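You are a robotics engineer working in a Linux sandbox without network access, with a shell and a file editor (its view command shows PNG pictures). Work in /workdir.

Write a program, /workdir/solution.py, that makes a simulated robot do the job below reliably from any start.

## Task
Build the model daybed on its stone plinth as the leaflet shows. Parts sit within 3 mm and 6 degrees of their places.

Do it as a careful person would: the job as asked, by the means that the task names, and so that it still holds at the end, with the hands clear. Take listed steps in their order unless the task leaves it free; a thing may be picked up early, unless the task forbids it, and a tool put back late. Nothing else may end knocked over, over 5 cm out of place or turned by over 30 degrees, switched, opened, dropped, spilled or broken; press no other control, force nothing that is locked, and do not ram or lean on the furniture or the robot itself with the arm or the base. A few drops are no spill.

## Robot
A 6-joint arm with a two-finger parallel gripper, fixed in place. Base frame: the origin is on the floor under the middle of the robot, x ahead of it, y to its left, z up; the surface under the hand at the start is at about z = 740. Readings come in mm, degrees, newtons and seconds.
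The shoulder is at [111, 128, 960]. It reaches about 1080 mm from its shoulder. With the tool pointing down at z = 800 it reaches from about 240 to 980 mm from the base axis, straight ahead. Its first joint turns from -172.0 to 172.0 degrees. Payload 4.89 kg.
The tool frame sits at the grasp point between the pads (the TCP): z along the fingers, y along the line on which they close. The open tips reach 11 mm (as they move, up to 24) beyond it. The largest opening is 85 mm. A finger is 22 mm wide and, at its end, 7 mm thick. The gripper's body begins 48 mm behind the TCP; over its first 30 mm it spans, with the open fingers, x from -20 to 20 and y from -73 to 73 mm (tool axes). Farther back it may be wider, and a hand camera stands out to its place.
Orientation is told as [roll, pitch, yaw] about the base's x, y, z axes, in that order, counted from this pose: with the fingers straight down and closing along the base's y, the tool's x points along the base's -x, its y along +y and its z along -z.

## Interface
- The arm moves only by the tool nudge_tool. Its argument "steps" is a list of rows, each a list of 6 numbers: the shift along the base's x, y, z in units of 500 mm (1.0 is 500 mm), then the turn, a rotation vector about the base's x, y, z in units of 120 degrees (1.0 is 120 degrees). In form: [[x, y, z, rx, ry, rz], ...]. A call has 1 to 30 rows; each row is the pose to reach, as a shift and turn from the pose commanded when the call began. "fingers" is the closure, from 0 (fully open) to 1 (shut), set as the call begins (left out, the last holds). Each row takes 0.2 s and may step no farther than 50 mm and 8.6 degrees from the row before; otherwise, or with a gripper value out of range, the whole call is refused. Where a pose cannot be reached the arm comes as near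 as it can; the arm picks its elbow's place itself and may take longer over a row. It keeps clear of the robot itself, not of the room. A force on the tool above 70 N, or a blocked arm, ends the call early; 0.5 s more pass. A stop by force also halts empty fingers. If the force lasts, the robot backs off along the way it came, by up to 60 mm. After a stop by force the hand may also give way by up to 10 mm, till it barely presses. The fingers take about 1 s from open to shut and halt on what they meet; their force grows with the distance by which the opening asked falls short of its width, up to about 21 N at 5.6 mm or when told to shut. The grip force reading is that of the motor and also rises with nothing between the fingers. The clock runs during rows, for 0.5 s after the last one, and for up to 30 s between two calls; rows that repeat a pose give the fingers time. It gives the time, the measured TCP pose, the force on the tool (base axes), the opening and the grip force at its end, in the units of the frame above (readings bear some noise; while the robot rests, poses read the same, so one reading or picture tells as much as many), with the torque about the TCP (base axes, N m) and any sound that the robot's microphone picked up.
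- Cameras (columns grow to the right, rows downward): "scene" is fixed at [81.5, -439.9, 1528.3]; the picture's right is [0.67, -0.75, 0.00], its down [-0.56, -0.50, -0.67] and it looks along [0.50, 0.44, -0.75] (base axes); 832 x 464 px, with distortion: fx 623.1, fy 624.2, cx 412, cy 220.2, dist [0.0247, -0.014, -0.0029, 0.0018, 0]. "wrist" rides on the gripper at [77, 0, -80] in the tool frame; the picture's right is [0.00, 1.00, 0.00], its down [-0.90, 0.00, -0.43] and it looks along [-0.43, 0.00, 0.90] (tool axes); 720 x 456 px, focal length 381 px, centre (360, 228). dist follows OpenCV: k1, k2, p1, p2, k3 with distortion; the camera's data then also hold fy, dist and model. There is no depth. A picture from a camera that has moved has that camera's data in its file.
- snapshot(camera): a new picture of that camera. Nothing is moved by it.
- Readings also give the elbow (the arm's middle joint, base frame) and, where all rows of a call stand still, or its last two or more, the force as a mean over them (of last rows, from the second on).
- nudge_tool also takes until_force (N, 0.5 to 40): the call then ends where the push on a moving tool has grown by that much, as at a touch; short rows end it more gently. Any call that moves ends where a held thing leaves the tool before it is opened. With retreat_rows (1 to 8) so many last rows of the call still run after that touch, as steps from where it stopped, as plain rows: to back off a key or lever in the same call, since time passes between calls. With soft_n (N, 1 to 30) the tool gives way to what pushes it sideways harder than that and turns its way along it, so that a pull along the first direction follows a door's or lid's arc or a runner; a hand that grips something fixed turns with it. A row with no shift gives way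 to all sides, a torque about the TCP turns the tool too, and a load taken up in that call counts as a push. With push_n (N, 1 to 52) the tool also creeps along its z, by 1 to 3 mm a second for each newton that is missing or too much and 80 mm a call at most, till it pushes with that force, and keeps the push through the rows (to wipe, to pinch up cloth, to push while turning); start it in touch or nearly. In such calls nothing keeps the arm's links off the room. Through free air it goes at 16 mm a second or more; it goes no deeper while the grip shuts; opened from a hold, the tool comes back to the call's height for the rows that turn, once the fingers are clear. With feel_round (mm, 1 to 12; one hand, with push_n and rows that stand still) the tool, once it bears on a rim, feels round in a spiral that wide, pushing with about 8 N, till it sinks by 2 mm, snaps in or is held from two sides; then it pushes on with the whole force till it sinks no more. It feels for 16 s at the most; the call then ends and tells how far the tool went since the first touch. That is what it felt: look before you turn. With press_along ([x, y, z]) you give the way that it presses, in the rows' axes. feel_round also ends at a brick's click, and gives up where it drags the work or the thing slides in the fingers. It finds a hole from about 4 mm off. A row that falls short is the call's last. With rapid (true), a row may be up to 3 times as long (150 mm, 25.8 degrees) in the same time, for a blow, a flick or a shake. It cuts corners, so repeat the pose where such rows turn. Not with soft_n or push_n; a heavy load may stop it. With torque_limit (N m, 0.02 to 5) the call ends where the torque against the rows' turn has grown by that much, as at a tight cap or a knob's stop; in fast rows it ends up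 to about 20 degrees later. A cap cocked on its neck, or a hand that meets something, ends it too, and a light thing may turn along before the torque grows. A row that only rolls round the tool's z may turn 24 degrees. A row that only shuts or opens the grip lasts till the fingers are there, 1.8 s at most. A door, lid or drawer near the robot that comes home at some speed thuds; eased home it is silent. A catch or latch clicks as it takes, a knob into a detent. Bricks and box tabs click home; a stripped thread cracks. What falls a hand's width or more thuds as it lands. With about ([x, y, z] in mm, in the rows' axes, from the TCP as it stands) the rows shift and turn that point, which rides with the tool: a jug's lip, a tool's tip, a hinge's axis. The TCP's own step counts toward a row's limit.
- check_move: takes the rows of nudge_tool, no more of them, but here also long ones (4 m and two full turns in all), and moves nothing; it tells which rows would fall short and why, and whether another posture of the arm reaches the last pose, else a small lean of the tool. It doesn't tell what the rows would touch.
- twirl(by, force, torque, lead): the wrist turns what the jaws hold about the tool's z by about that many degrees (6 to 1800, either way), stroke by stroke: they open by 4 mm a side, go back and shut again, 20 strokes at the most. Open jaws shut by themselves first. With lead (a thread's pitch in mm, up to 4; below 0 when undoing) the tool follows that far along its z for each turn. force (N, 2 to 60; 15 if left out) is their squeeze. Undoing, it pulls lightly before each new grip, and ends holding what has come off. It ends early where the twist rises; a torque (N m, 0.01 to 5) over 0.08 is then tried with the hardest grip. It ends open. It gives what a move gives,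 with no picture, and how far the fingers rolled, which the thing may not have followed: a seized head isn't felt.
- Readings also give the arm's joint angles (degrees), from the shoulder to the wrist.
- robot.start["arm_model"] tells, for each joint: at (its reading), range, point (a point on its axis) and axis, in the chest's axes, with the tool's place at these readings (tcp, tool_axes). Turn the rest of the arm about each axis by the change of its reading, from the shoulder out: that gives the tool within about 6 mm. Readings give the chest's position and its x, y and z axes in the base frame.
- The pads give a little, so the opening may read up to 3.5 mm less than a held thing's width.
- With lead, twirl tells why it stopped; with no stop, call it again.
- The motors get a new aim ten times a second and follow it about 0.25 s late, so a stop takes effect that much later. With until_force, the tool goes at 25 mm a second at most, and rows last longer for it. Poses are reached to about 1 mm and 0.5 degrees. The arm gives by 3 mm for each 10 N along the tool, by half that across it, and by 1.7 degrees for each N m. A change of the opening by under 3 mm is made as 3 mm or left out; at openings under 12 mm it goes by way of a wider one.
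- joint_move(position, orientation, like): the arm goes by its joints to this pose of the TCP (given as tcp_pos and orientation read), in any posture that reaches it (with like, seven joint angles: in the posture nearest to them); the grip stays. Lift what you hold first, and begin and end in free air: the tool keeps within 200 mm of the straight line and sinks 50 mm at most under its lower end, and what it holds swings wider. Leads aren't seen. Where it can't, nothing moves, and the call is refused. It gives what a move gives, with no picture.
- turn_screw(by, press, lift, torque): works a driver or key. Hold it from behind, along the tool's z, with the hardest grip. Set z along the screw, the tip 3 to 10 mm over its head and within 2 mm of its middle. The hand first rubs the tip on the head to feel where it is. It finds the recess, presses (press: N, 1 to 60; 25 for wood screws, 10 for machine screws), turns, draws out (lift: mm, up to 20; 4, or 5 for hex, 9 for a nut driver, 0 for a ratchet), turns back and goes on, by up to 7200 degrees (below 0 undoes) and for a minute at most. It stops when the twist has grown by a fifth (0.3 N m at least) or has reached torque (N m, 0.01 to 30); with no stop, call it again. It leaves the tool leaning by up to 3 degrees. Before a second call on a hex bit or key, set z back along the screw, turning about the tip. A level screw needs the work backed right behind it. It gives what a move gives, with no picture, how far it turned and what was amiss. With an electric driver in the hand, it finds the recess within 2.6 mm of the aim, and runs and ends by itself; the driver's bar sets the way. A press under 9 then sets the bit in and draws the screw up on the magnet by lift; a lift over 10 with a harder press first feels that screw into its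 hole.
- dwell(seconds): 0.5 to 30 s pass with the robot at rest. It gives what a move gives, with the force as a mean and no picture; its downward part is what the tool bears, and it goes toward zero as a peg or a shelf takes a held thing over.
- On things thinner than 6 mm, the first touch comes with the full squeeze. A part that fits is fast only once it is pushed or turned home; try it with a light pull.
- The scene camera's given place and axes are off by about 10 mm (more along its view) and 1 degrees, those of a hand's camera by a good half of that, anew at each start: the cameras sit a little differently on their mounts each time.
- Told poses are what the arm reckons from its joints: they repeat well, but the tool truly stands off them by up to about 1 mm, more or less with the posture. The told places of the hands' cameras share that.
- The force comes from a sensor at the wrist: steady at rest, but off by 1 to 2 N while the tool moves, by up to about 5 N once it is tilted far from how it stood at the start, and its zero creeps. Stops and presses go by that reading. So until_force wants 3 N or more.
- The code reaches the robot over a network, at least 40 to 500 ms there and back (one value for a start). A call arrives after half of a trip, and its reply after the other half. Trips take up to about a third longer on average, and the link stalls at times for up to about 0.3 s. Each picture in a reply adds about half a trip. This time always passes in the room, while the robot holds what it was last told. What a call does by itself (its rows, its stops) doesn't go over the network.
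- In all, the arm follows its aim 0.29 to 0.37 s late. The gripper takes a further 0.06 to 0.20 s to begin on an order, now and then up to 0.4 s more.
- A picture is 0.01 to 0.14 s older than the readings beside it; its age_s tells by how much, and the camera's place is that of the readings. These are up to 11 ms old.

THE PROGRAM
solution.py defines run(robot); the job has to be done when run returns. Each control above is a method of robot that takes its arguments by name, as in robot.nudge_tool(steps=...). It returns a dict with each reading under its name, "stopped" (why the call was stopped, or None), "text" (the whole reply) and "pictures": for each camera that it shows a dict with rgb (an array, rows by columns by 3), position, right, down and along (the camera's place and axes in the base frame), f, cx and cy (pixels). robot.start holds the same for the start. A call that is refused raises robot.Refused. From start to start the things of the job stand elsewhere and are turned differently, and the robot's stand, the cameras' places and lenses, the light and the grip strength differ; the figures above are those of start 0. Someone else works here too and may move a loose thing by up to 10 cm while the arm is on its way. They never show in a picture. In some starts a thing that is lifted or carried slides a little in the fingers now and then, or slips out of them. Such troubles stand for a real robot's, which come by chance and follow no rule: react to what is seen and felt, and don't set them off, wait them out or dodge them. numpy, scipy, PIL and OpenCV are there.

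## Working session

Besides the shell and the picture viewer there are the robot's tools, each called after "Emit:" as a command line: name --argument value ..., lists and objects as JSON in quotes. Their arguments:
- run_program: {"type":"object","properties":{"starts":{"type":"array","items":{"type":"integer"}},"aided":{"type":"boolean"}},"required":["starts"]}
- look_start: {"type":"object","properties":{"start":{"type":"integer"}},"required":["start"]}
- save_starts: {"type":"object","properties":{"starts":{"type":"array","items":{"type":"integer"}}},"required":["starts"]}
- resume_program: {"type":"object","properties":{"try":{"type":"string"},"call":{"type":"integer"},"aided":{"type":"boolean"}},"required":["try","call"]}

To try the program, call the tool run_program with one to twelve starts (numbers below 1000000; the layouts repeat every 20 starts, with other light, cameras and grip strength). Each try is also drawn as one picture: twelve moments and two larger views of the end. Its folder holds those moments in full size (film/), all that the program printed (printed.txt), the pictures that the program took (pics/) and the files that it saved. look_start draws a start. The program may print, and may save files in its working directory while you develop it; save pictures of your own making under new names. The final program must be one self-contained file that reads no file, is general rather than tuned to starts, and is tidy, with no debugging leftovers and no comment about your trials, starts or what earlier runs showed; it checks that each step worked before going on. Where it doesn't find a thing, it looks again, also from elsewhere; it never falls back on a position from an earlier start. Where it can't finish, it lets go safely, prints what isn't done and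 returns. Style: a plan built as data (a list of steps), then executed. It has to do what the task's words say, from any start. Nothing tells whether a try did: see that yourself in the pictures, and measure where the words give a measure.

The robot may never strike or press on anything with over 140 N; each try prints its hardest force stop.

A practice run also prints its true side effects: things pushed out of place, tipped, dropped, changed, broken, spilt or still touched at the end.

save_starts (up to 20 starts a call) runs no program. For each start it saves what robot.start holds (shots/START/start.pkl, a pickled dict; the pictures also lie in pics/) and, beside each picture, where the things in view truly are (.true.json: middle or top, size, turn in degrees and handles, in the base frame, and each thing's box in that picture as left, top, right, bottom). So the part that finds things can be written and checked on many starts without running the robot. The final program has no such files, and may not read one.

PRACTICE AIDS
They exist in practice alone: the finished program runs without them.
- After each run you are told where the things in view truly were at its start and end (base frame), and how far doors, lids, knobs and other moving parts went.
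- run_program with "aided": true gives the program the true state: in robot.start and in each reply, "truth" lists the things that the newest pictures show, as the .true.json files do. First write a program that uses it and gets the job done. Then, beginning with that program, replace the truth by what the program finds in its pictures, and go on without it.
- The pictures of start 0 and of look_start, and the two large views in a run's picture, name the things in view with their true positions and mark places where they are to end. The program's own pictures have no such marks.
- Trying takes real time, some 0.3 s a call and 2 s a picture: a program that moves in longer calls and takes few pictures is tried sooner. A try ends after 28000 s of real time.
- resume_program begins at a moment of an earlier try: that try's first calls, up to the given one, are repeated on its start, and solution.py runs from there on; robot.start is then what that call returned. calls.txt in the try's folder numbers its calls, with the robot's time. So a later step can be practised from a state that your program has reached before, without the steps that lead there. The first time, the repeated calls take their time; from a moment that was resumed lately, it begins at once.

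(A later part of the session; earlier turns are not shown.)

```bash
cd /workdir && cat src/a_head.py src/b_solid.py src/c_parts.py
```

```text
"""Builds the model daybed on its plinth, step by step as the leaflet shows.

Every part has a solid model. The hand camera is calibrated on the plinth, the parts are found by
fitting their models to pictures, and each grip and path is checked against what stands around.
Lengths are in mm, angles in degrees, and a pose is a 4 x 4 matrix.
"""
import functools
import itertools
from dataclasses import dataclass, replace

import cv2
import numpy as np
from scipy import ndimage
from scipy.spatial import ConvexHull
from scipy.spatial.transform import Rotation

TABLE = 740.0
X, Y, Z = np.eye(3)
DOWN = np.diag([-1.0, 1.0, -1.0])


# ---------------------------------------------------------------- poses

def unit(v):
    v = np.asarray(v, float)
    return v / np.maximum(np.linalg.norm(v, axis=-1, keepdims=True), 1e-12)


def turn(axis, degrees):
    return rotation(np.asarray(axis, float) * np.radians(degrees))


def rotation(vector):
    return cv2.Rodrigues(np.asarray(vector, float))[0]


def rotation_vector(R):
    return Rotation.from_matrix(R).as_rotvec()


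def pose(p=(0, 0, 0), R=None):
    T = np.eye(4)
    T[:3, 3] = p
    if R is not None:
        T[:3, :3] = R
    return T


def inverse(T):
    return pose(-T[:3, :3].T @ T[:3, 3], T[:3, :3].T)


def carry(T, points):
    return points @ T[:3, :3].T + T[:3, 3]


def shifted(T, by):
    return pose(T[:3, 3] + by, T[:3, :3])


def stepped(T, step):
    """T after a shift and a turn (radians) about its own origin, both in the outer frame."""
    return pose(T[:3, 3] + step[:3], rotation(step[3:]) @ T[:3, :3])


def step_between(A, B):
    return np.r_[B[:3, 3] - A[:3, 3], rotation_vector(B[:3, :3] @ A[:3, :3].T)]


def apart(A, B):
    """Distance and angle between two poses."""
    cosine = (np.trace(B[:3, :3] @ A[:3, :3].T) - 1) / 2
    return np.linalg.norm(B[:3, 3] - A[:3, 3]), np.degrees(np.arccos(np.clip(cosine, -1, 1)))


def bearing(v):
    return np.degrees(np.arctan2(v[1], v[0]))


def heading(degrees):
    return np.array([np.cos(np.radians(degrees)), np.sin(np.radians(degrees)), 0.0])


def wrapped(degrees):
    return (degrees + 180) % 360 - 180


def slope(v):
    """Angle between a direction and the upward one."""
    return np.degrees(np.arccos(np.clip(v[2], -1, 1)))


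# ---------------------------------------------------------------- solids

WOOD, CLOTH, YELLOW, STONE, PLAIN = range(5)


class Piece:
    """A convex piece of a solid. On a rounded one only the outline counts as an edge."""

    def __init__(self, corners, colour=WOOD, rounded=False):
        corners = np.array(corners, float)
        hull = ConvexHull(corners)
        _, first, face = np.unique(np.round(hull.equations, 4) + 0.0, axis=0, return_index=True,
                                   return_inverse=True)
        face = face.ravel()
        self.normals, self.offsets = hull.equations[first, :3], -hull.equations[first, 3]
        self.corners, self.colour, self.rounded = corners[hull.vertices], colour, rounded
        self.triangles = corners[hull.simplices]
        self.edges = []
        for i, (triangle, neighbours) in enumerate(zip(hull.simplices, hull.neighbors)):
            for k, j in enumerate(neighbours):
                if i < j and face[i] != face[j]:
                    bend = self.normals[face[i]] @ self.normals[face[j]]
                    self.edges.append((*corners[np.delete(triangle, k)], rounded and bend > 0.5))


def box(x, y, z, **more):
    return Piece(list(itertools.product(x, y, z)), **more)


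def both(half):
    return -half, half


def stack(*levels, **more):
    """The hull of flat outlines, each given with its height."""
    return Piece([(x, y, z) for outline, z in levels for x, y in outline], **more)


def oblong(hx, hy, x=0.0, y=0.0):
    return [(x - hx, y - hy), (x + hx, y - hy), (x + hx, y + hy), (x - hx, y + hy)]


def circle(radius, x=0.0, y=0.0, sides=12):
    return [(x, y) + radius * heading(a)[:2] for a in (np.arange(sides) + 0.5) * 360 / sides]


def soft_oblong(hx, hy, radius, sides=3):
    return [np.array([sx * (hx - radius), sy * (hy - radius)]) + radius * heading(a)[:2] * (sx, sy)
            for sx in (-1, 1) for sy in (-1, 1) for a in np.linspace(0, 90, sides + 1)]


def rim(outline, z):
    return np.array([(x, y, z) for x, y in outline])


def along(a, b, spacing):
    n = max(1, int(round(np.linalg.norm(b - a) / spacing)))
    return a + (b - a) * ((np.arange(n) + 0.5) / n)[:, None]


class Solid:
    """A union of convex pieces, with the rims of its holes. Edges under `sunk` are not looked for."""

    def __init__(self, pieces, rims=(), spacing=2.0, sunk=-1.0):
        self.pieces, self.rims, self.spacing, self.sunk = pieces, rims, spacing, sunk
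        self.normals = np.vstack([p.normals for p in pieces]).astype(np.float32)
        self.offsets = np.concatenate([p.offsets for p in pieces]).astype(np.float32)
        self.starts = np.cumsum([0] + [len(p.offsets) for p in pieces[:-1]])
        self.colours = np.array([p.colour for p in pieces])
        self.corners = np.vstack([p.corners for p in pieces])
        self.low, self.high = self.corners.min(0), self.corners.max(0)
        self.middle = (self.low + self.high) / 2
        self.radius = np.linalg.norm(self.corners - self.middle, axis=1).max()
        self.made = {}

    def distance(self, points):
        """Signed distance from the solid; short of the true one off its corners."""
        heights = self.normals @ points.T.astype(np.float32) - self.offsets[:, None]
        ends = [*self.starts[1:], len(heights)]
        return np.min([heights[a:b].max(0) for a, b in zip(self.starts, ends)], axis=0)

    def hits(self, points, eye, through=False):
        """For each piece and point: does the piece lie between the point and the eye?"""
        height = self.normals @ points.T.astype(np.float32)
        room = self.offsets[:, None] - (0.0 if through else 0.08) - height
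        rate = (self.normals @ eye.astype(np.float32))[:, None] - height
        t = room / np.where(np.abs(rate) < 1e-6, 1e-6, rate)
        inward = rate < -1e-6
        entry, leave = np.where(inward, t, -np.inf), np.where(inward, np.inf, t)
        ends = [*self.starts[1:], len(t)]
        entry = np.array([entry[a:b].max(0) for a, b in zip(self.starts, ends)])
        leave = np.array([leave[a:b].min(0) for a, b in zip(self.starts, ends)])
        return (entry < leave) & (entry < 1) & (through | (leave > 0.002))

    def edge_samples(self):
        """Points on the true edges, their directions, and which are rounded or rims."""
        if 'edges' not in self.made:
            rows = [(p, unit(b - a), soft, False) for piece in self.pieces
                    for a, b, soft in piece.edges for p in along(a, b, self.spacing) if p[2] > self.sunk]
            points, tangents = (np.array([r[i] for r in rows]) for i in (0, 1))
            u = unit(np.cross(tangents, (0.31, 0.57, 0.76)))
            v = np.cross(tangents, u)
            ring = [self.distance(points + 0.3 * (np.cos(a) * u + np.sin(a) * v)) < 0
                    for a in np.arange(72) * np.pi / 36 + 0.013]
            filled = np.sum(ring, axis=0)
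            _, first = np.unique(np.round(points / (0.6 * self.spacing)), axis=0, return_index=True)
            rows = [rows[i] for i in sorted(first) if filled[i] < 66 and abs(filled[i] - 36) > 1]
            rows += [(p, unit(b - a), False, True) for loop in self.rims
                     for a, b in zip(loop, np.roll(loop, 1, axis=0))
                     for p in along(a, b, min(self.spacing, 1.5))]
            self.made['edges'] = tuple(np.array(column) for column in zip(*rows))
        return self.made['edges']

    def skin(self, spacing):
        """Points spread over the surface."""
        if spacing not in self.made:
            points = []
            for piece in self.pieces:
                for a, b, c in piece.triangles:
                    longest = max(np.linalg.norm(e) for e in (b - a, c - a, c - b))
                    n = int(2 * longest / spacing) + 1
                    i, j = np.nonzero(np.add.outer(np.arange(n + 1), np.arange(n + 1)) <= n)
                    points.append(a + np.outer(i / n, b - a) + np.outer(j / n, c - a))
            points = np.vstack(points)
            points = points[self.distance(points) > -0.5]
            points = points[np.argsort(-np.linalg.norm(points - self.middle, axis=1))]
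            _, first = np.unique(np.floor(points / spacing + 0.37), axis=0, return_index=True)
            self.made[spacing] = points[first]
        return self.made[spacing]


def resting(solid, R, place, z=TABLE):
    """The pose of a solid so turned, with its middle over a place and its lowest point at a height."""
    corners = solid.corners @ R.T
    middle = (corners.min(0) + corners.max(0)) / 2
    return pose((place[0] - middle[0], place[1] - middle[1], z - corners[:, 2].min()), R)


# ---------------------------------------------------------------- the kit

PIN_X, PIN_Y = 104.0, 45.0
PINS = [(x, y) for x in both(PIN_X) for y in both(PIN_Y)]


def tenon(hx, hy, x=0.0):
    return stack((oblong(hx - 1, hy - 1, x), 0), (oblong(hx, hy, x), 1.5), (oblong(hx, hy, x), 10))


def valance(half, arcs, top):
    """The scalloped board under an apron."""
    span = 2 * half / arcs
    pieces = [box(both(half), both(3), (3.6, top))]
    for x in np.linspace(-half, half, arcs + 1):
        ends = [(np.clip(x + dx, -half, half), z) for dx, z in ((0, 0), (-0.3 * span, 3.6), (0.3 * span, 3.6))]
        pieces.append(Piece([(px, y, z) for px, z in ends for y in both(3)]))
    return pieces


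def padded(hx, hy, height, colour, x=0.0, bevel=1.2):
    def outline(inset):
        return [p + (x, 0) for p in soft_oblong(hx - inset, hy - inset, 1.5, 1)]
    return stack((outline(bevel), 0), (outline(0), bevel), (outline(0), height - bevel),
                 (outline(bevel), height), colour=colour, rounded=True)


PLINTH = Solid([box(both(130), both(70), (0, 16), colour=STONE)],
               [rim(oblong(5.5, 5.5, x, y), 16) for x, y in PINS], spacing=3.0, sunk=15)
PLINTH_SPACE = Solid([box(both(130), both(70), (0, 200), colour=PLAIN)])
LEG = Solid([tenon(5, 5),
             stack((oblong(9, 9), 10), (oblong(9, 9), 14), (oblong(7, 7), 17)),
             stack((oblong(7, 7), 17), (oblong(9, 9), 27), (oblong(9, 9), 40)),
             stack((circle(3.05), 40), (circle(3.05), 58), (circle(1.5), 61), rounded=True)], spacing=1.0)
SHORT_APRON = Solid([box(both(54), both(9), (12, 17)), box(both(35.5), both(9), (17, 22)),
                     *valance(35, 3, 12)],
                    [rim(circle(3.6, x), z) for x in both(PIN_Y) for z in (12, 17)], spacing=1.5)
LONG_APRON = Solid([box(both(113), both(9), (17, 22)), *valance(94, 5, 17)],
                   [rim(circle(3.6, x), z) for x in both(PIN_X) for z in (17, 22)])
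FRAME = Solid([box(both(115), (s * 38, s * 56), (0, 12)) for s in (-1, 1)]
              + [box((s * 97, s * 115), both(38), (0, 12)) for s in (-1, 1)]
              + [box((x - 7, x + 7), both(38), (0, 8)) for x in (-62, 0, 62)],
              [rim(circle(3.6, x, y), 12) for x, y in PINS]
              + [rim(oblong(12.5, 3, x, 47), 12) for x in both(55)]
              + [rim(oblong(3, 20.5, x, -5), 12) for x in both(106)], spacing=3.0)
RED_PAD, YELLOW_PAD = (Solid([padded(96.5, 18.5, 12, colour)], spacing=3.0) for colour in (CLOTH, YELLOW))
BOLSTER = Solid([stack(*[(outline, z) for z in (0, 15)], colour=colour, rounded=True) for outline, colour in (
    (oblong(19.6, 7.6), CLOTH),
    *(([(s * x, y) for x, y in soft_oblong(34.5, 7.6, 3, 2) if x > 0] + [(s * 19.6, y) for y in both(7.6)], YELLOW)
      for s in (-1, 1)))],
    [rim([(x, y) for y in both(7)], 15) for x in both(19.6)], spacing=1.5)
CUSHION = Solid([stack(*[(soft_oblong(half, half, 7.5), z) for half, z in ((16, 0), (17.6, 7), (16.4, 13.8))],
                       colour=YELLOW, rounded=True)], spacing=1.5)
LOW_TABLE = Solid([box(both(35), both(23), (20, 24)), box(both(33), both(21), (14, 20))]
                  + [stack((oblong(3, 3, x, y), 0), (oblong(3, 3, x, y), 14))
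                     for x in both(30) for y in both(18)], spacing=1.5)
BACKREST = Solid([box(both(110), both(4), (10, 39)), box(both(52), both(4), (39, 45)),
                  tenon(12, 2.5, -55), tenon(12, 2.5, 55)])
ARMREST = Solid([box(both(47), both(4), (10, 27)), box((-20, 47), both(4), (27, 36)), tenon(20, 2.5)],
                spacing=1.5)


# The bench: fixed holders, told from the middle of the backrest's one, with y toward the leaflet.
HOLDERS = [Solid([box(both(85), both(12), (0, 12), colour=PLAIN)], sunk=11),
           Solid([box(both(114), (-120, -40), (0, 3), colour=PLAIN)]
                 + [box((s * 100, s * 114), (-120, -40), (0, 22), colour=PLAIN) for s in (-1, 1)], sunk=11),
           Solid([box((170, 279), (-55, 25), (0, 3), colour=PLAIN)]
                 + [box((x, x + 14), (-55, 25), (0, 22), colour=PLAIN) for x in (170, 265)], sunk=11),
           Solid([box((169, 201), (-302, -118), (0, 12), colour=PLAIN)],
                 [rim(oblong(5.75, 5.75, 185, y), 12) for y in (-282, -234, -186, -138)], sunk=11),
           Solid([box((236, 308), (-284, -216), (0, 12), colour=PLAIN)], sunk=11)]
# How parts stand in their holders, and the racks' outer top edges, with x pointing away from the rack.
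RACKED = {'backrest': [pose((0, 0, 2))], 'armrest': [pose((x, -250, 2), turn(Z, 90)) for x in (249, 295)],
          'long apron': [pose((0, y, 5)) for y in (-55, -105)]}
LEDGES = [pose((x, y, 22), turn(Z, yaw))
          for x, y, yaw in ((-114, -80, 180), (114, -80, 0), (170, -15, 180), (279, -15, 0))]
# The parts of another kit stand to the right: a rack of posts, a roof and a base.
OTHER_KIT = Solid([box((450, 590), (-314, -234), (0, 12), colour=PLAIN),
                   box((461, 579), (-307, -241), (0, 160), colour=PLAIN),
                   stack(*[([(520, -92) + radius * heading(a)[:2] for a in range(0, 360, 60)], z)
                           for radius, z in ((98, 0), (98, 14), (12, 70))], colour=PLAIN),
                   box((615, 860), (-340, -100), (0, 60), colour=PLAIN)])
WALLS = Solid([box((-700, -467), (-1200, 500), (0, 1500), colour=PLAIN),
               box((-700, 1500), (255, 500), (0, 1500), colour=PLAIN)])
BENCH = rim([(-455, -600), (600, -600), (600, 240), (-455, 240)], 0)
# A leaflet leans on its stand; it is told from the middle of its lower edge.
LEAFLET = Solid([stack((oblong(214, 104, 0, 98), 0), (oblong(214, 28, 0, 174), 268), colour=PLAIN)])


@dataclass(eq=False)
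class Pinch:
    """A way to hold a part: the axis closed along, where the faces lie on it, and where the tips may
    be on the other two. These axes may be turned about x by a `roll`. A `rough` pinch only serves to
    set the part down better."""
    axis: int
    faces: tuple
    spots: tuple
    heights: tuple
    cost: float = 0.0
    rough: bool = False
    roll: float = 0.0


@dataclass(eq=False)
class Kind:
    """A kind of part: how many there are, its turns that look alike, and how it may lie and be held.

    The softer its outline, the greater the `doubt` in what a picture shows of it between the fingers;
    a `rail` shows only its edge there. What can't be stood up in one go has `perches`: pairs of poses on
    the bench. Let go in the first, it tips into the second, in which it can be taken properly. `parks`
    are the ways to leave it on the bare table, the best first.
    """
    name: str
    solid: Solid
    count: int
    alike: int
    rests: list
    pinches: list
    doubt: float = 0.02
    rail: bool = False
    perches: list = ()
    parks: list = (np.eye(3),)

    def flips(self, T):
        """A pose, and the one end for end if that is easily taken for it."""
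        return [T, T @ pose(R=turn(Z, 180))] if self.alike == 1 else [T]

    def twins(self, T):
        return [T @ pose(R=turn(Z, 360 * i / self.alike)) for i in range(self.alike)]

    def nearest(self, T, other):
        """That twin of a pose which is turned most like another pose."""
        return min(self.twins(T), key=lambda twin: apart(twin, other)[1])


def rolled(*angles, about=X):
    return [turn(about, angle) for angle in angles]


def mirrored(*values):
    return sorted({s * value for value in values for s in (-1, 1)})


def propped(height, *places):
    """Perches of a rail that lies aslant on a ledge, its foot outward; it touches at this height and place."""
    flat = np.array([-Y, Z, -X]).T
    return [[ledge @ pose(R=turn(Y, angle)) @ pose(4 * Z, flat @ turn(Z, face)) @ pose((-x, 0, -z))
             for angle, z in ((30, height), (50, 30.5))] for ledge in LEDGES for face in (0, 180) for x in places]


def teetering(roll):
    """Perches of a long apron that lies across its rack on one edge of its top."""
    top = Solid(LONG_APRON.pieces[:1])
    return [[resting(top, turn(Z, yaw) @ R, (0, -80), 22) for R in rolled(angle, 0)]
            for angle in both(roll) for yaw in (0, 180)]


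PAD_PINCHES = [Pinch(1, both(18.5), mirrored(30), (2, 5.5, 7.5)),
               Pinch(1, both(18.5), mirrored(0, 50, 70), (5.5, 7.5), 1)]
KINDS = {kind.name: kind for kind in (
    Kind('seat frame', FRAME, 1, 1, rolled(0),
         [Pinch(0, both(7), mirrored(0), (1.8, 3.5)), Pinch(0, both(7), mirrored(15), (1.8, 3.5), 1)]),
    Kind('red pad', RED_PAD, 1, 2, rolled(0), PAD_PINCHES, doubt=0.6),
    Kind('yellow pad', YELLOW_PAD, 1, 2, rolled(0), PAD_PINCHES, doubt=0.6),
    Kind('long apron', LONG_APRON, 2, 2, rolled(0, 71, 180),
         [Pinch(1, both(9), mirrored(40), (11, 15)), Pinch(1, both(9), mirrored(0, 20, 60, 75), (11, 15), 1),
          Pinch(1, both(9), mirrored(0, 40, 75), (20,), 1, rough=True),
          *(Pinch(2, (-0.4, 23.2), mirrored(19, 56), (-1.2 * s,), 1, rough=True, roll=19 * s) for s in (-1, 1))],
         perches=teetering(50), parks=rolled(71, 121)),
    Kind('backrest', BACKREST, 1, 2, rolled(0, 90, 40),
         [Pinch(1, both(4), mirrored(45), (24, 29)), Pinch(1, both(4), mirrored(0, 60), (24, 29), 1),
          Pinch(2, (10, 45), mirrored(0, 25), mirrored(1, 2.5), rough=True),
          Pinch(2, (10, 39), mirrored(82, 100), mirrored(1, 2.5), 1, rough=True)],
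         rail=True, perches=propped(30, -20, 20), parks=rolled(90)),
    Kind('low table', LOW_TABLE, 1, 2, rolled(0, 90, 180),
         [Pinch(1, both(23), mirrored(0, 15), (12, 16)), Pinch(0, both(35), mirrored(0, 10), (12, 16), 0.2)],
         parks=rolled(0, 90)),
    Kind('short apron', SHORT_APRON, 2, 2, rolled(0, 63, 90, 180),
         [Pinch(1, both(9), mirrored(0, 10, 22), (9, 12, 15)),
          Pinch(0, both(35.25), range(-14, 15, 2), range(-6, 34, 2), 1, rough=True)],
         parks=rolled(0, 90)),
    Kind('armrest', ARMREST, 2, 1, rolled(0, 90, -90, 40, -40),
         [Pinch(1, both(4), (0, 10, 20, 33), (16, 24, 28, 30)), Pinch(1, both(4), (-35, -20), (16, 20), 0.5),
          Pinch(2, (10, 36), (33, 37), mirrored(1, 2.5), rough=True),
          Pinch(2, (10, 27), (-33, -37), mirrored(1, 2.5), 0.5, rough=True),
          Pinch(0, (-20, 47), range(-8, 9, 2), range(30, 45, 2), 1, rough=True)],
         rail=True, perches=propped(27, -23), parks=rolled(90, -90)),
    Kind('bolster', BOLSTER, 2, 2, rolled(0),
         [Pinch(1, both(8), mirrored(0, 12, 24), (3, 6)), Pinch(0, both(35), mirrored(0), (3, 6), 0.5)],
         doubt=np.inf),
    Kind('cushion', CUSHION, 2, 4, rolled(0),
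         [Pinch(axis, both(17.85), mirrored(0, 5), (3, 5)) for axis in (0, 1)], doubt=np.inf),
    Kind('leg', LEG, 4, 4, rolled(0, 55, 90, about=Y),
         [Pinch(axis, both(9), mirrored(0, 4, 8), (19, 24, 29, 33)) for axis in (0, 1)],
         parks=rolled(0, 90, about=Y)))}
```

```bash
cd /workdir && cat src/d_vision.py src/e_arm.py
```

```text
# ---------------------------------------------------------------- the hand's shape

def tip_reach(gap):
    """How far the finger tips stand beyond the TCP at an opening."""
    return np.sqrt(57.5 ** 2 - (gap / 2 - 5.5) ** 2) - 33.0


@functools.cache
def finger_pieces(gap):
    h, e = gap / 2, tip_reach(gap)
    knuckle = (np.interp(gap, (0, 25, 55, 85), (48, 57, 58, 59.5)),
               np.interp(gap, (0, 25, 55, 85), (-61.5, -66.6, -75, -84)))

    def link(side, a, b, radius, half):
        ends = [p for end in (a, b) for p in circle(radius, *end, sides=6)]
        return Piece([(x, side * y, z) for x in both(half) for y, z in ends], PLAIN)

    pieces = []
    for side in (-1, 1):
        pieces += [box(both(11), (side * h, side * (h + 7)), (e - 38, e), colour=PLAIN),
                   box(both(9), (side * (h + 7), side * (h + 13.5)), (e - 40, e - 5), colour=PLAIN),
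                   link(side, (h + 8, e - 45), (h + 24, e - 49), 7.5, 15),
                   link(side, (h + 24, e - 49), knuckle, 7.5, 15),
                   link(side, (h + 8, e - 45), (13, -80), 7.0, 19.5)]
    return pieces


BODY = Solid([stack((oblong(22, 24), -46), (oblong(22, 44), -83), (oblong(35, 44), -96)),
              stack((circle(51), -96), (circle(51), -290)),
              box((60, 106), both(21), (-116, -70)), box((-56, 70), both(18), (-122, -78))])


@functools.cache
def hand_skin(gap, spacing=2.0):
    """Points on the hand in the tool frame, closest at the finger tips."""
    pieces = finger_pieces(gap)
    tips, links = pieces[:2] + pieces[5:7], pieces[2:5] + pieces[7:]
    return np.vstack([Solid(tips).skin(spacing), Solid(links).skin(spacing + 4),
                      BODY.skin(spacing + 8)]).astype(np.float32)


# ---------------------------------------------------------------- pictures

MOUNT = pose((77, 0, -80), turn(Z, 90) @ turn(X, -25.46))


def chroma(rgb):
    smooth = cv2.GaussianBlur(rgb.astype(np.float32), (0, 0), 0.8) + 4
    log = np.log(smooth)
    return log[..., 0] - log[..., 1], log[..., 1] - log[..., 2], smooth[..., 0]


def table_chroma(rgb):
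    """The table's tint in a picture: it stands for the camera's colour cast."""
    a, b, red = chroma(rgb)
    like = (a > 0.08) & (a < 0.42) & (b > 0.18) & (b < 0.5) & (b > 0.85 * a) & (red > 60)
    return (np.median(a[like]), np.median(b[like])) if like.sum() > 2000 else (0.22, 0.32)


def ramp(value, low, high):
    return np.clip((value - low) / (high - low), 0, 1)


class Camera:
    """What is known of the hand camera: its true seat relative to the told one, and its tint."""

    def __init__(self, tint):
        self.seat, self.tint = np.eye(4), tint


class View:
    """A picture with its place, sorted into the colours of the kit."""

    def __init__(self, picture, camera, gap):
        axes = np.array([picture['right'], picture['down'], picture['along']]).T
        self.told = pose(picture['position'], Rotation.from_matrix(axes).as_matrix())
        self.camera, self.gap, self.rgb = camera, gap, picture['rgb']
        self.f = picture['f']
        self.centre = np.array([picture['cx'], picture['cy']]) - 0.5
        self.size = np.array(self.rgb.shape[1::-1])
        self.smooth = cv2.GaussianBlur(self.rgb.astype(np.float32), (0, 0), 0.6)
        a, b, red = chroma(self.rgb)
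        a, b = a - camera.tint[0], b - camera.tint[1]
        self.colours = cv2.merge([
            ramp(a - 0.6 * b, 0.09, 0.2) * ramp(a, -0.02, 0.05),
            ramp(0.6 * b - a, 0.14, 0.24) * ramp(b, 0.08, 0.16),
            ramp(-a, 0.12, 0.18) * ramp(0.6 * b - a, 0.02, 0.06) * ramp(-b, 0, 0.1) * ramp(red, 25, 40),
            ramp(-a, 0.06, 0.11) * ramp(-b, 0.14, 0.2)])
        self.mask_hand()

    @property
    def place(self):
        return self.told @ self.camera.seat

    @property
    def tool(self):
        return self.told @ inverse(MOUNT)

    def project(self, points):
        T = self.place
        local = (points - T[:3, 3]) @ T[:3, :3]
        depth = np.maximum(local[:, 2], 1.0)
        return local[:, :2] / depth[:, None] * self.f + self.centre, local[:, 2]

    def blot(self, image, pieces, T, margin):
        """Zeroes the image where the pieces show, and a margin (px) around."""
        for piece in pieces:
            uv, depth = self.project(carry(T, piece.corners))
            if depth.min() > 5:
                outline = cv2.convexHull(np.round(np.clip(uv, -3000, 3000) * 8).astype(np.int32))
                cv2.fillConvexPoly(image, outline, 0, shift=3)
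                cv2.polylines(image, [outline], True, 0, 2 * margin, shift=3)

    def mask_hand(self):
        free = np.pad(np.ones(self.size[::-1] - 6, np.uint8), 3)
        self.blot(free, finger_pieces(round(self.gap)), self.tool, 5)
        self.free = free > 0

    def shows(self, uv):
        u, v = np.clip(np.round(uv), 0, self.size - 1).astype(int).T
        return self.free[v, u]


# ---------------------------------------------------------------- fitting models to pictures

CHANNEL = np.array([0, 0, 1, 2, -1])


@dataclass
class Edges:
    """The edge samples of a solid that a view shows; the normals of an outline point outward."""
    points: np.ndarray
    uv: np.ndarray
    normal: np.ndarray
    outline: np.ndarray
    rim: np.ndarray
    channel: np.ndarray


def seen_edges(solid, T, view, others=(), pitch=2.5):
    eye = view.place[:3, 3]
    local_eye = carry(inverse(T), eye)
    points, tangents, rounded, rims = solid.edge_samples()
    stride = max(1, int(pitch * np.linalg.norm(local_eye - solid.middle) / view.f / solid.spacing))
    index = np.arange(0, len(points), stride)
    uv, depth = view.project(carry(T, points[index]))
    index = index[view.shows(uv) & (depth > 20)]
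    across = np.cross(tangents[index], unit(local_eye - points[index]))
    index = index[np.linalg.norm(across, axis=1) > 0.3]
    if len(index) < 4:
        return None
    index = index[~solid.hits(points[index], local_eye).any(0)]
    for other, place in others:
        if len(index):
            back = inverse(place)
            index = index[~other.hits(carry(back @ T, points[index]), carry(back, eye)).any(0)]
    if len(index) < 4:
        return None
    p = points[index]
    across = unit(np.cross(tangents[index], local_eye - p))
    ahead, behind = (solid.hits(p + s * across, local_eye, through=True) for s in (0.25, -0.25))
    outline = (ahead.any(0) != behind.any(0)) & ~rims[index]
    across[ahead.any(0) & outline] *= -1
    channel = CHANNEL[solid.colours[(ahead | behind).argmax(0)]]
    world = carry(T, p)
    uv = view.project(world)[0]
    run = unit(view.project(carry(T, p + 0.2 * tangents[index]))[0] - uv)
    normal = np.c_[-run[:, 1], run[:, 0]]
    normal *= np.sign(((view.project(carry(T, p + 0.2 * across))[0] - uv) * normal).sum(1))[:, None]
    keep = outline | ~rounded[index]
    return Edges(world[keep], uv[keep], normal[keep], outline[keep], rims[index][keep], channel[keep])


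def profiles(image, edges, steps):
    grid = (edges.uv[:, None] + steps[None, :, None] * edges.normal[:, None]).astype(np.float32)
    return cv2.remap(image, grid[..., 0], grid[..., 1], cv2.INTER_LINEAR,
                     borderMode=cv2.BORDER_REPLICATE)


def match_edges(edges, view, reach):
    """How far along its normal each sample finds an edge in the picture, and how clear that is."""
    pace = 0.5 if reach < 6 else 1.0
    pad = int(2 / pace)
    n = int(np.ceil(reach / pace))
    steps = np.arange(-n - pad, n + pad + 1) * pace
    rows = np.arange(len(edges.uv))
    shade = profiles(view.smooth, edges, steps)
    k = int(1 / pace)
    change = np.linalg.norm(shade[:, 2 * k:] - shade[:, :-2 * k], axis=2)
    change = change[:, pad - k - 1:change.shape[1] - (pad - k - 1)]
    level = np.linalg.norm(shade[:, 2 * pad:] + shade[:, :-2 * pad], axis=2) / 2
    before, here, after = change[:, :-2], change[:, 1:-1], change[:, 2:]
    contrast = here / (level + 40)
    clear = (here >= before) * (here > after) * ramp(contrast, 0.03, 0.14)
    own = profiles(view.colours, edges, steps)[rows, :, np.maximum(edges.channel, 0)]
    inside, outside = own[:, :-2 * pad], own[:, 2 * pad:]
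    coloured = (edges.outline & (edges.channel >= 0))[:, None]
    if reach < 6:
        clear *= np.where(coloured, (0.25 + 0.75 * inside) * (1 - 0.5 * outside), 0.6)
    else:
        clear *= np.where(coloured, inside * (1 - outside), 0.3 * edges.rim[:, None])
    steps = steps[pad:-pad]
    best = (clear * (1 + contrast) * np.exp(-(steps / reach) ** 2)).argmax(1)
    a, b, c = before[rows, best], here[rows, best], after[rows, best]
    found = steps[best] + pace * np.clip(0.5 * (a - c) / np.minimum(a - 2 * b + c, -1e-6), -0.5, 0.5)
    return found, clear[rows, best] * view.shows(edges.uv + found[:, None] * edges.normal)


def pull(edges, view):
    """How each sample's place along its normal changes as its point moves (px per mm)."""
    T = view.place
    local = (edges.points - T[:3, 3]) @ T[:3, :3]
    scaled = edges.normal * view.f / local[:, 2:]
    return np.c_[scaled, -(scaled * local[:, :2]).sum(1) / local[:, 2]] @ T[:3, :3].T


def solve(J, found, weight, scale, prior, wanted):
    """A robust least-squares step; the prior pulls it toward the wanted one."""
    step = np.zeros(J.shape[1])
    for width in (2.0, 1.4, 1.0, 1.0):
        w = weight / (1 + ((found - J @ step) / (width * scale)) ** 2) ** 2
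        information = (J * w[:, None]).T @ J
        step = np.linalg.solve(information + prior, J.T @ (w * found) + prior @ wanted)
    return step, information


def stiffness(shift, angle):
    """The prior for spreads along (mm) and about (degrees) the three axes."""
    return np.diag(1 / np.r_[np.ones(3) * shift, np.radians(np.ones(3) * angle)] ** 2)


FREE, UNTILTED = stiffness(15, 20), stiffness(15, (0.01, 0.01, 20))
SLIDING = stiffness((15, 15, 0.3), (0.01, 0.01, 10))
SEATED = stiffness((4, 4, 1), (1, 1, 5))
COARSE, FINE = (10, 8, 6, 4, 3), (4, 3, 2, 2)


def alone(solid):
    return [(solid, np.eye(4))]


def group_edges(group, T, view, others, pitch=2.5):
    """The edges that a view shows of solids that are fixed to one another."""
    placed = [(solid, T @ local) for solid, local in group]
    found = [seen_edges(*member, view, [*others, *(m for m in placed if m is not member)], pitch)
             for member in placed]
    found = [vars(edges).values() for edges in found if edges is not None and len(edges.uv)]
    return Edges(*map(np.concatenate, zip(*found))) if found else None


def fit(group, T, views, prior, reaches, others=()):
    """Moves a group of solids till their edges lie on those in the views."""
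    anchor = T
    for reach in reaches:
        rows = []
        for view in views:
            edges = group_edges(group, T, view, others, max(2.5, 0.6 * reach))
            if edges is not None:
                g = pull(edges, view)
                found, clear = match_edges(edges, view, reach)
                rows.append((np.c_[g, np.cross(edges.points - T[:3, 3], g)], found,
                             clear * min(1, 60 / len(clear))))
        if not rows:
            break
        J, found, weight = (np.concatenate(column) for column in zip(*rows))
        step, _ = solve(J, found, weight * 3 / reach, 0.45 * reach, prior, step_between(T, anchor))
        T = stepped(T, step)
    return T


def likeness(group, T, views, others=()):
    """How well the views bear out a pose: near 1 if its outline is found all round."""
    found, total = 0.0, 1e-6
    for view in views:
        edges = group_edges(group, T, view, others)
        if edges is not None:
            offset, clear = match_edges(edges, view, 2)
            clear = clear * ramp(-np.abs(offset), -2.0, -0.6)
            outer = edges.outline & (edges.channel >= 0)
            found += clear[outer].sum() + 0.5 * (clear[~outer] / 0.6 - 0.4).sum()
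            total += outer.sum() + 0.15 * (~outer).sum()
    return found / total


def refit(group, poses, views, prior, others=()):
    """The likeliest pose near some given ones, and its likeness; a fit near the first one is favoured."""
    tried = [fit(group, poses[0], views, prior, FINE, others)]
    tried += [fit(group, T, views, prior, COARSE + FINE, others) for T in poses]
    scores = np.array([likeness(group, T, views, others) for T in tried])
    best = np.argmax(scores + 0.03 * (np.arange(len(tried)) == 0))
    return tried[best], scores[best]


def calibrate(camera, views, plinth, reaches):
    """Fits the camera's seat and the plinth's pose together. Returns that pose and the misfit (px)."""
    prior = np.diag(np.r_[np.diag(stiffness(30, (0.3, 0.3, 30))), np.diag(stiffness(10, 2))])
    for reach in reaches:
        rows = []
        for view in views:
            edges = seen_edges(PLINTH, plinth, view)
            if edges is not None:
                C, g = view.place, pull(edges, view)
                own, local = g @ C[:3, :3], carry(inverse(C), edges.points)
                J = np.c_[g, np.cross(edges.points - plinth[:3, 3], g), -own, -np.cross(local, own)]
                rows.append((J, *match_edges(edges, view, reach)))
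        J, found, weight = (np.concatenate(column) for column in zip(*rows))
        step, _ = solve(J, found, weight * 2 / reach ** 2, 0.45 * reach, prior, np.zeros(12))
        plinth = stepped(plinth, step[:6])
        camera.seat = camera.seat @ pose(step[6:9], rotation(step[9:]))
        for view in views:
            view.mask_hand()
    return plinth, np.sqrt(np.average((found - J @ step) ** 2, weights=weight + 1e-9))


# ---------------------------------------------------------------- the arm

class Trouble(Exception):
    """Something did not go as planned; the step may be tried again."""


class Kinematics:
    """Joint angles of the arm, elbow up, for stacks of tool poses."""

    def __init__(self, start):
        model = start['arm_model']
        points = np.array(model['point']) + start['chest position']
        self.base = points[0]
        side = np.array(model['axis'][1])

        def in_plane(v):
            return np.linalg.norm(v - side * (v @ side))

        self.upper, self.fore = in_plane(points[3] - points[1]), in_plane(points[4] - points[3])
        self.offset = (points[5] - points[0]) @ side
        to_tcp = np.array(model['tcp']) + start['chest position'] - points[5]
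        self.wrist, self.hand = abs(to_tcp @ model['axis'][5]), abs(to_tcp @ model['axis'][6])

    def solve(self, poses):
        """Angles (swing, shoulder, elbow, pitch, bend, roll) and the middles of the wrist's links."""
        x, z = poses[:, :3, 0], poses[:, :3, 2]
        centre = poses[:, :3, 3] - self.hand * z
        c = centre - self.base
        flat = np.maximum(np.hypot(c[:, 0], c[:, 1]), self.offset + 1)
        swing = np.arctan2(c[:, 1], c[:, 0]) - np.arcsin(self.offset / flat)
        out = np.c_[np.cos(swing), np.sin(swing), 0 * swing]
        side = np.cross(Z, out)
        u = unit(np.cross(z, side))
        w = c - self.wrist * u
        r, h = (w * out).sum(1), w[:, 2]
        cosine = (r ** 2 + h ** 2 - self.upper ** 2 - self.fore ** 2) / (2 * self.upper * self.fore)
        elbow = np.arccos(np.clip(cosine, -1, 1))
        shoulder = np.arctan2(r, h) - np.arctan2(self.fore * np.sin(elbow),
                                                 self.upper + self.fore * np.cos(elbow))
        pitch = shoulder + elbow + np.pi / 2 - np.arctan2((u * out).sum(1), u[:, 2])
        bend = np.arccos(np.clip((z * side).sum(1), -1, 1))
        roll = np.arctan2(-(x * np.cross(z, u)).sum(1), -(x * u).sum(1))
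        second = centre - self.wrist * u
        links = np.stack([centre, second, second - (self.offset - 7) * side], axis=1)
        return np.degrees(np.c_[swing, shoulder, elbow, pitch, bend, roll]), links, r

    def reaches(self, poses, chart, spare=1.0):
        """Can the arm take these poses with its wrist clear of the room? A goal wants some room to spare."""
        q, links, out = self.solve(poses)
        return ((q[:, 2] > 5 + 12 * spare) & (q[:, 2] < 156 - 6 * spare) & (out > 100 + 10 * spare)
                & (np.abs(q[:, 3] - 88) < 143 - 5 * spare) & (np.abs(q[:, 4] - 90) < 72 - 4 * spare)
                & (np.abs(q[:, 5]) < 173 - 4 * spare) & (np.abs(q[:, 0]) < 150)
                & (chart.over(links, 60).min(1) > 68 + 10 * spare))


def leaning(axis):
    """The shortest turn from straight down to this tool axis."""
    normal = np.cross(-Z, axis)
    return rotation(unit(normal) * np.arctan2(np.linalg.norm(normal), -axis[2]))


def yaw_of(T):
    return bearing((leaning(T[:3, 2]).T @ T[:3, :3] @ DOWN)[:, 0])


def upright(p, yaw, tilt=0.0):
    """A tool pose whose camera looks toward the yaw; a tilt leans the fingers that way too."""
    return pose(p, turn(Z, yaw) @ turn(Y, -tilt) @ DOWN)


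def straight(A, B, pace=46.0, swing=7.8):
    step = step_between(A, B)
    n = int(np.ceil(max(np.linalg.norm(step[:3]) / pace, np.degrees(np.linalg.norm(step[3:])) / swing, 1)))
    return [stepped(A, step * (i + 1) / n) for i in range(n)]


class Arm:
    """Sends poses to the robot and keeps its last readings."""

    def __init__(self, robot):
        self.robot, self.kin = robot, Kinematics(robot.start)
        self.read(robot.start)
        self.aim, self.opening = self.pose, self.gap
        self.camera = Camera(table_chroma(robot.start['pictures']['wrist']['rgb']))
        self.biases = []

    def read(self, reply):
        self.reply, self.gap = reply, reply['finger_gap']
        self.force = np.array(reply.get('mean force', reply['force']), float)
        R = Rotation.from_euler('xyz', reply['orientation'], degrees=True).as_matrix() @ DOWN
        self.pose = pose(reply['tcp_pos'], R)

    def follow(self, poses, opening=None, **options):
        """Goes through the poses. False if a call was stopped or fell short."""
        if opening is not None:
            self.opening = float(np.clip(opening, 0, 85.3))
            options['fingers'] = 1 - self.opening / 85.3
        for first in range(0, len(poses), 30):
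            batch = poses[first:first + 30]
            steps = [step_between(self.aim, T) for T in batch]
            rows = [[*map(float, s[:3] / 500), *map(float, np.degrees(s[3:]) / 120)] for s in steps]
            self.read(self.robot.nudge_tool(steps=rows, **options))
            self.aim = batch[-1]
            distance, angle = apart(self.pose, self.aim)
            if self.reply['stopped'] or distance > 4 or angle > 2:
                self.aim = self.pose
                return False
        return True

    def line(self, T, pace=46.0, rest=0, **options):
        return self.follow(straight(self.aim, T, pace) + [T] * rest, **options)

    def swing(self, A, B):
        """Poses from A to B that roll the wrist the way round that its joint allows."""
        rolls = self.kin.solve(np.array([A, B]))[0]
        first, last = yaw_of(A), yaw_of(B)
        last += 360 * np.round((first + np.diff(rolls[:, 0] - rolls[:, 5])[0] - last) / 360)
        lean = np.degrees(np.arccos(np.clip(A[:3, 2] @ B[:3, 2], -1, 1)))
        n = int(np.ceil(max(apart(A, B)[0] / 44, np.hypot(last - first, 1.2 * lean) / 7.0, 1)))
        poses = []
        for t in np.arange(1, n + 1) / n:
            axis = unit(A[:3, 2] * (1 - t) + B[:3, 2] * t)
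            poses.append(pose(A[:3, 3] * (1 - t) + B[:3, 3] * t,
                              leaning(axis) @ turn(Z, first + t * (last - first)) @ DOWN))
        return [T for a, b in zip([A] + poses, poses) for T in straight(a, b, 48, 8.3)]

    def look(self):
        """A picture from the hand. Its told place is brought into the frame of the tool's readings."""
        view = View(self.robot.snapshot(camera='wrist')['pictures']['wrist'], self.camera, self.gap)
        bias = view.tool[:3, 3] - self.pose[:3, 3]
        self.biases.append(bias)
        view.told = shifted(view.told, -(bias + np.mean(self.biases[-25:], axis=0)) / 2)
        view.mask_hand()
        return view


def aimed(point, distance, azimuth, elevation, seat=np.eye(4)):
    """The tool pose at which the camera looks at a point."""
    T = upright((0, 0, 0), azimuth, 90 - elevation - 25.46)
    camera = T @ MOUNT @ seat
    return shifted(T, point - distance * camera[:3, 2] - camera[:3, 3])
```

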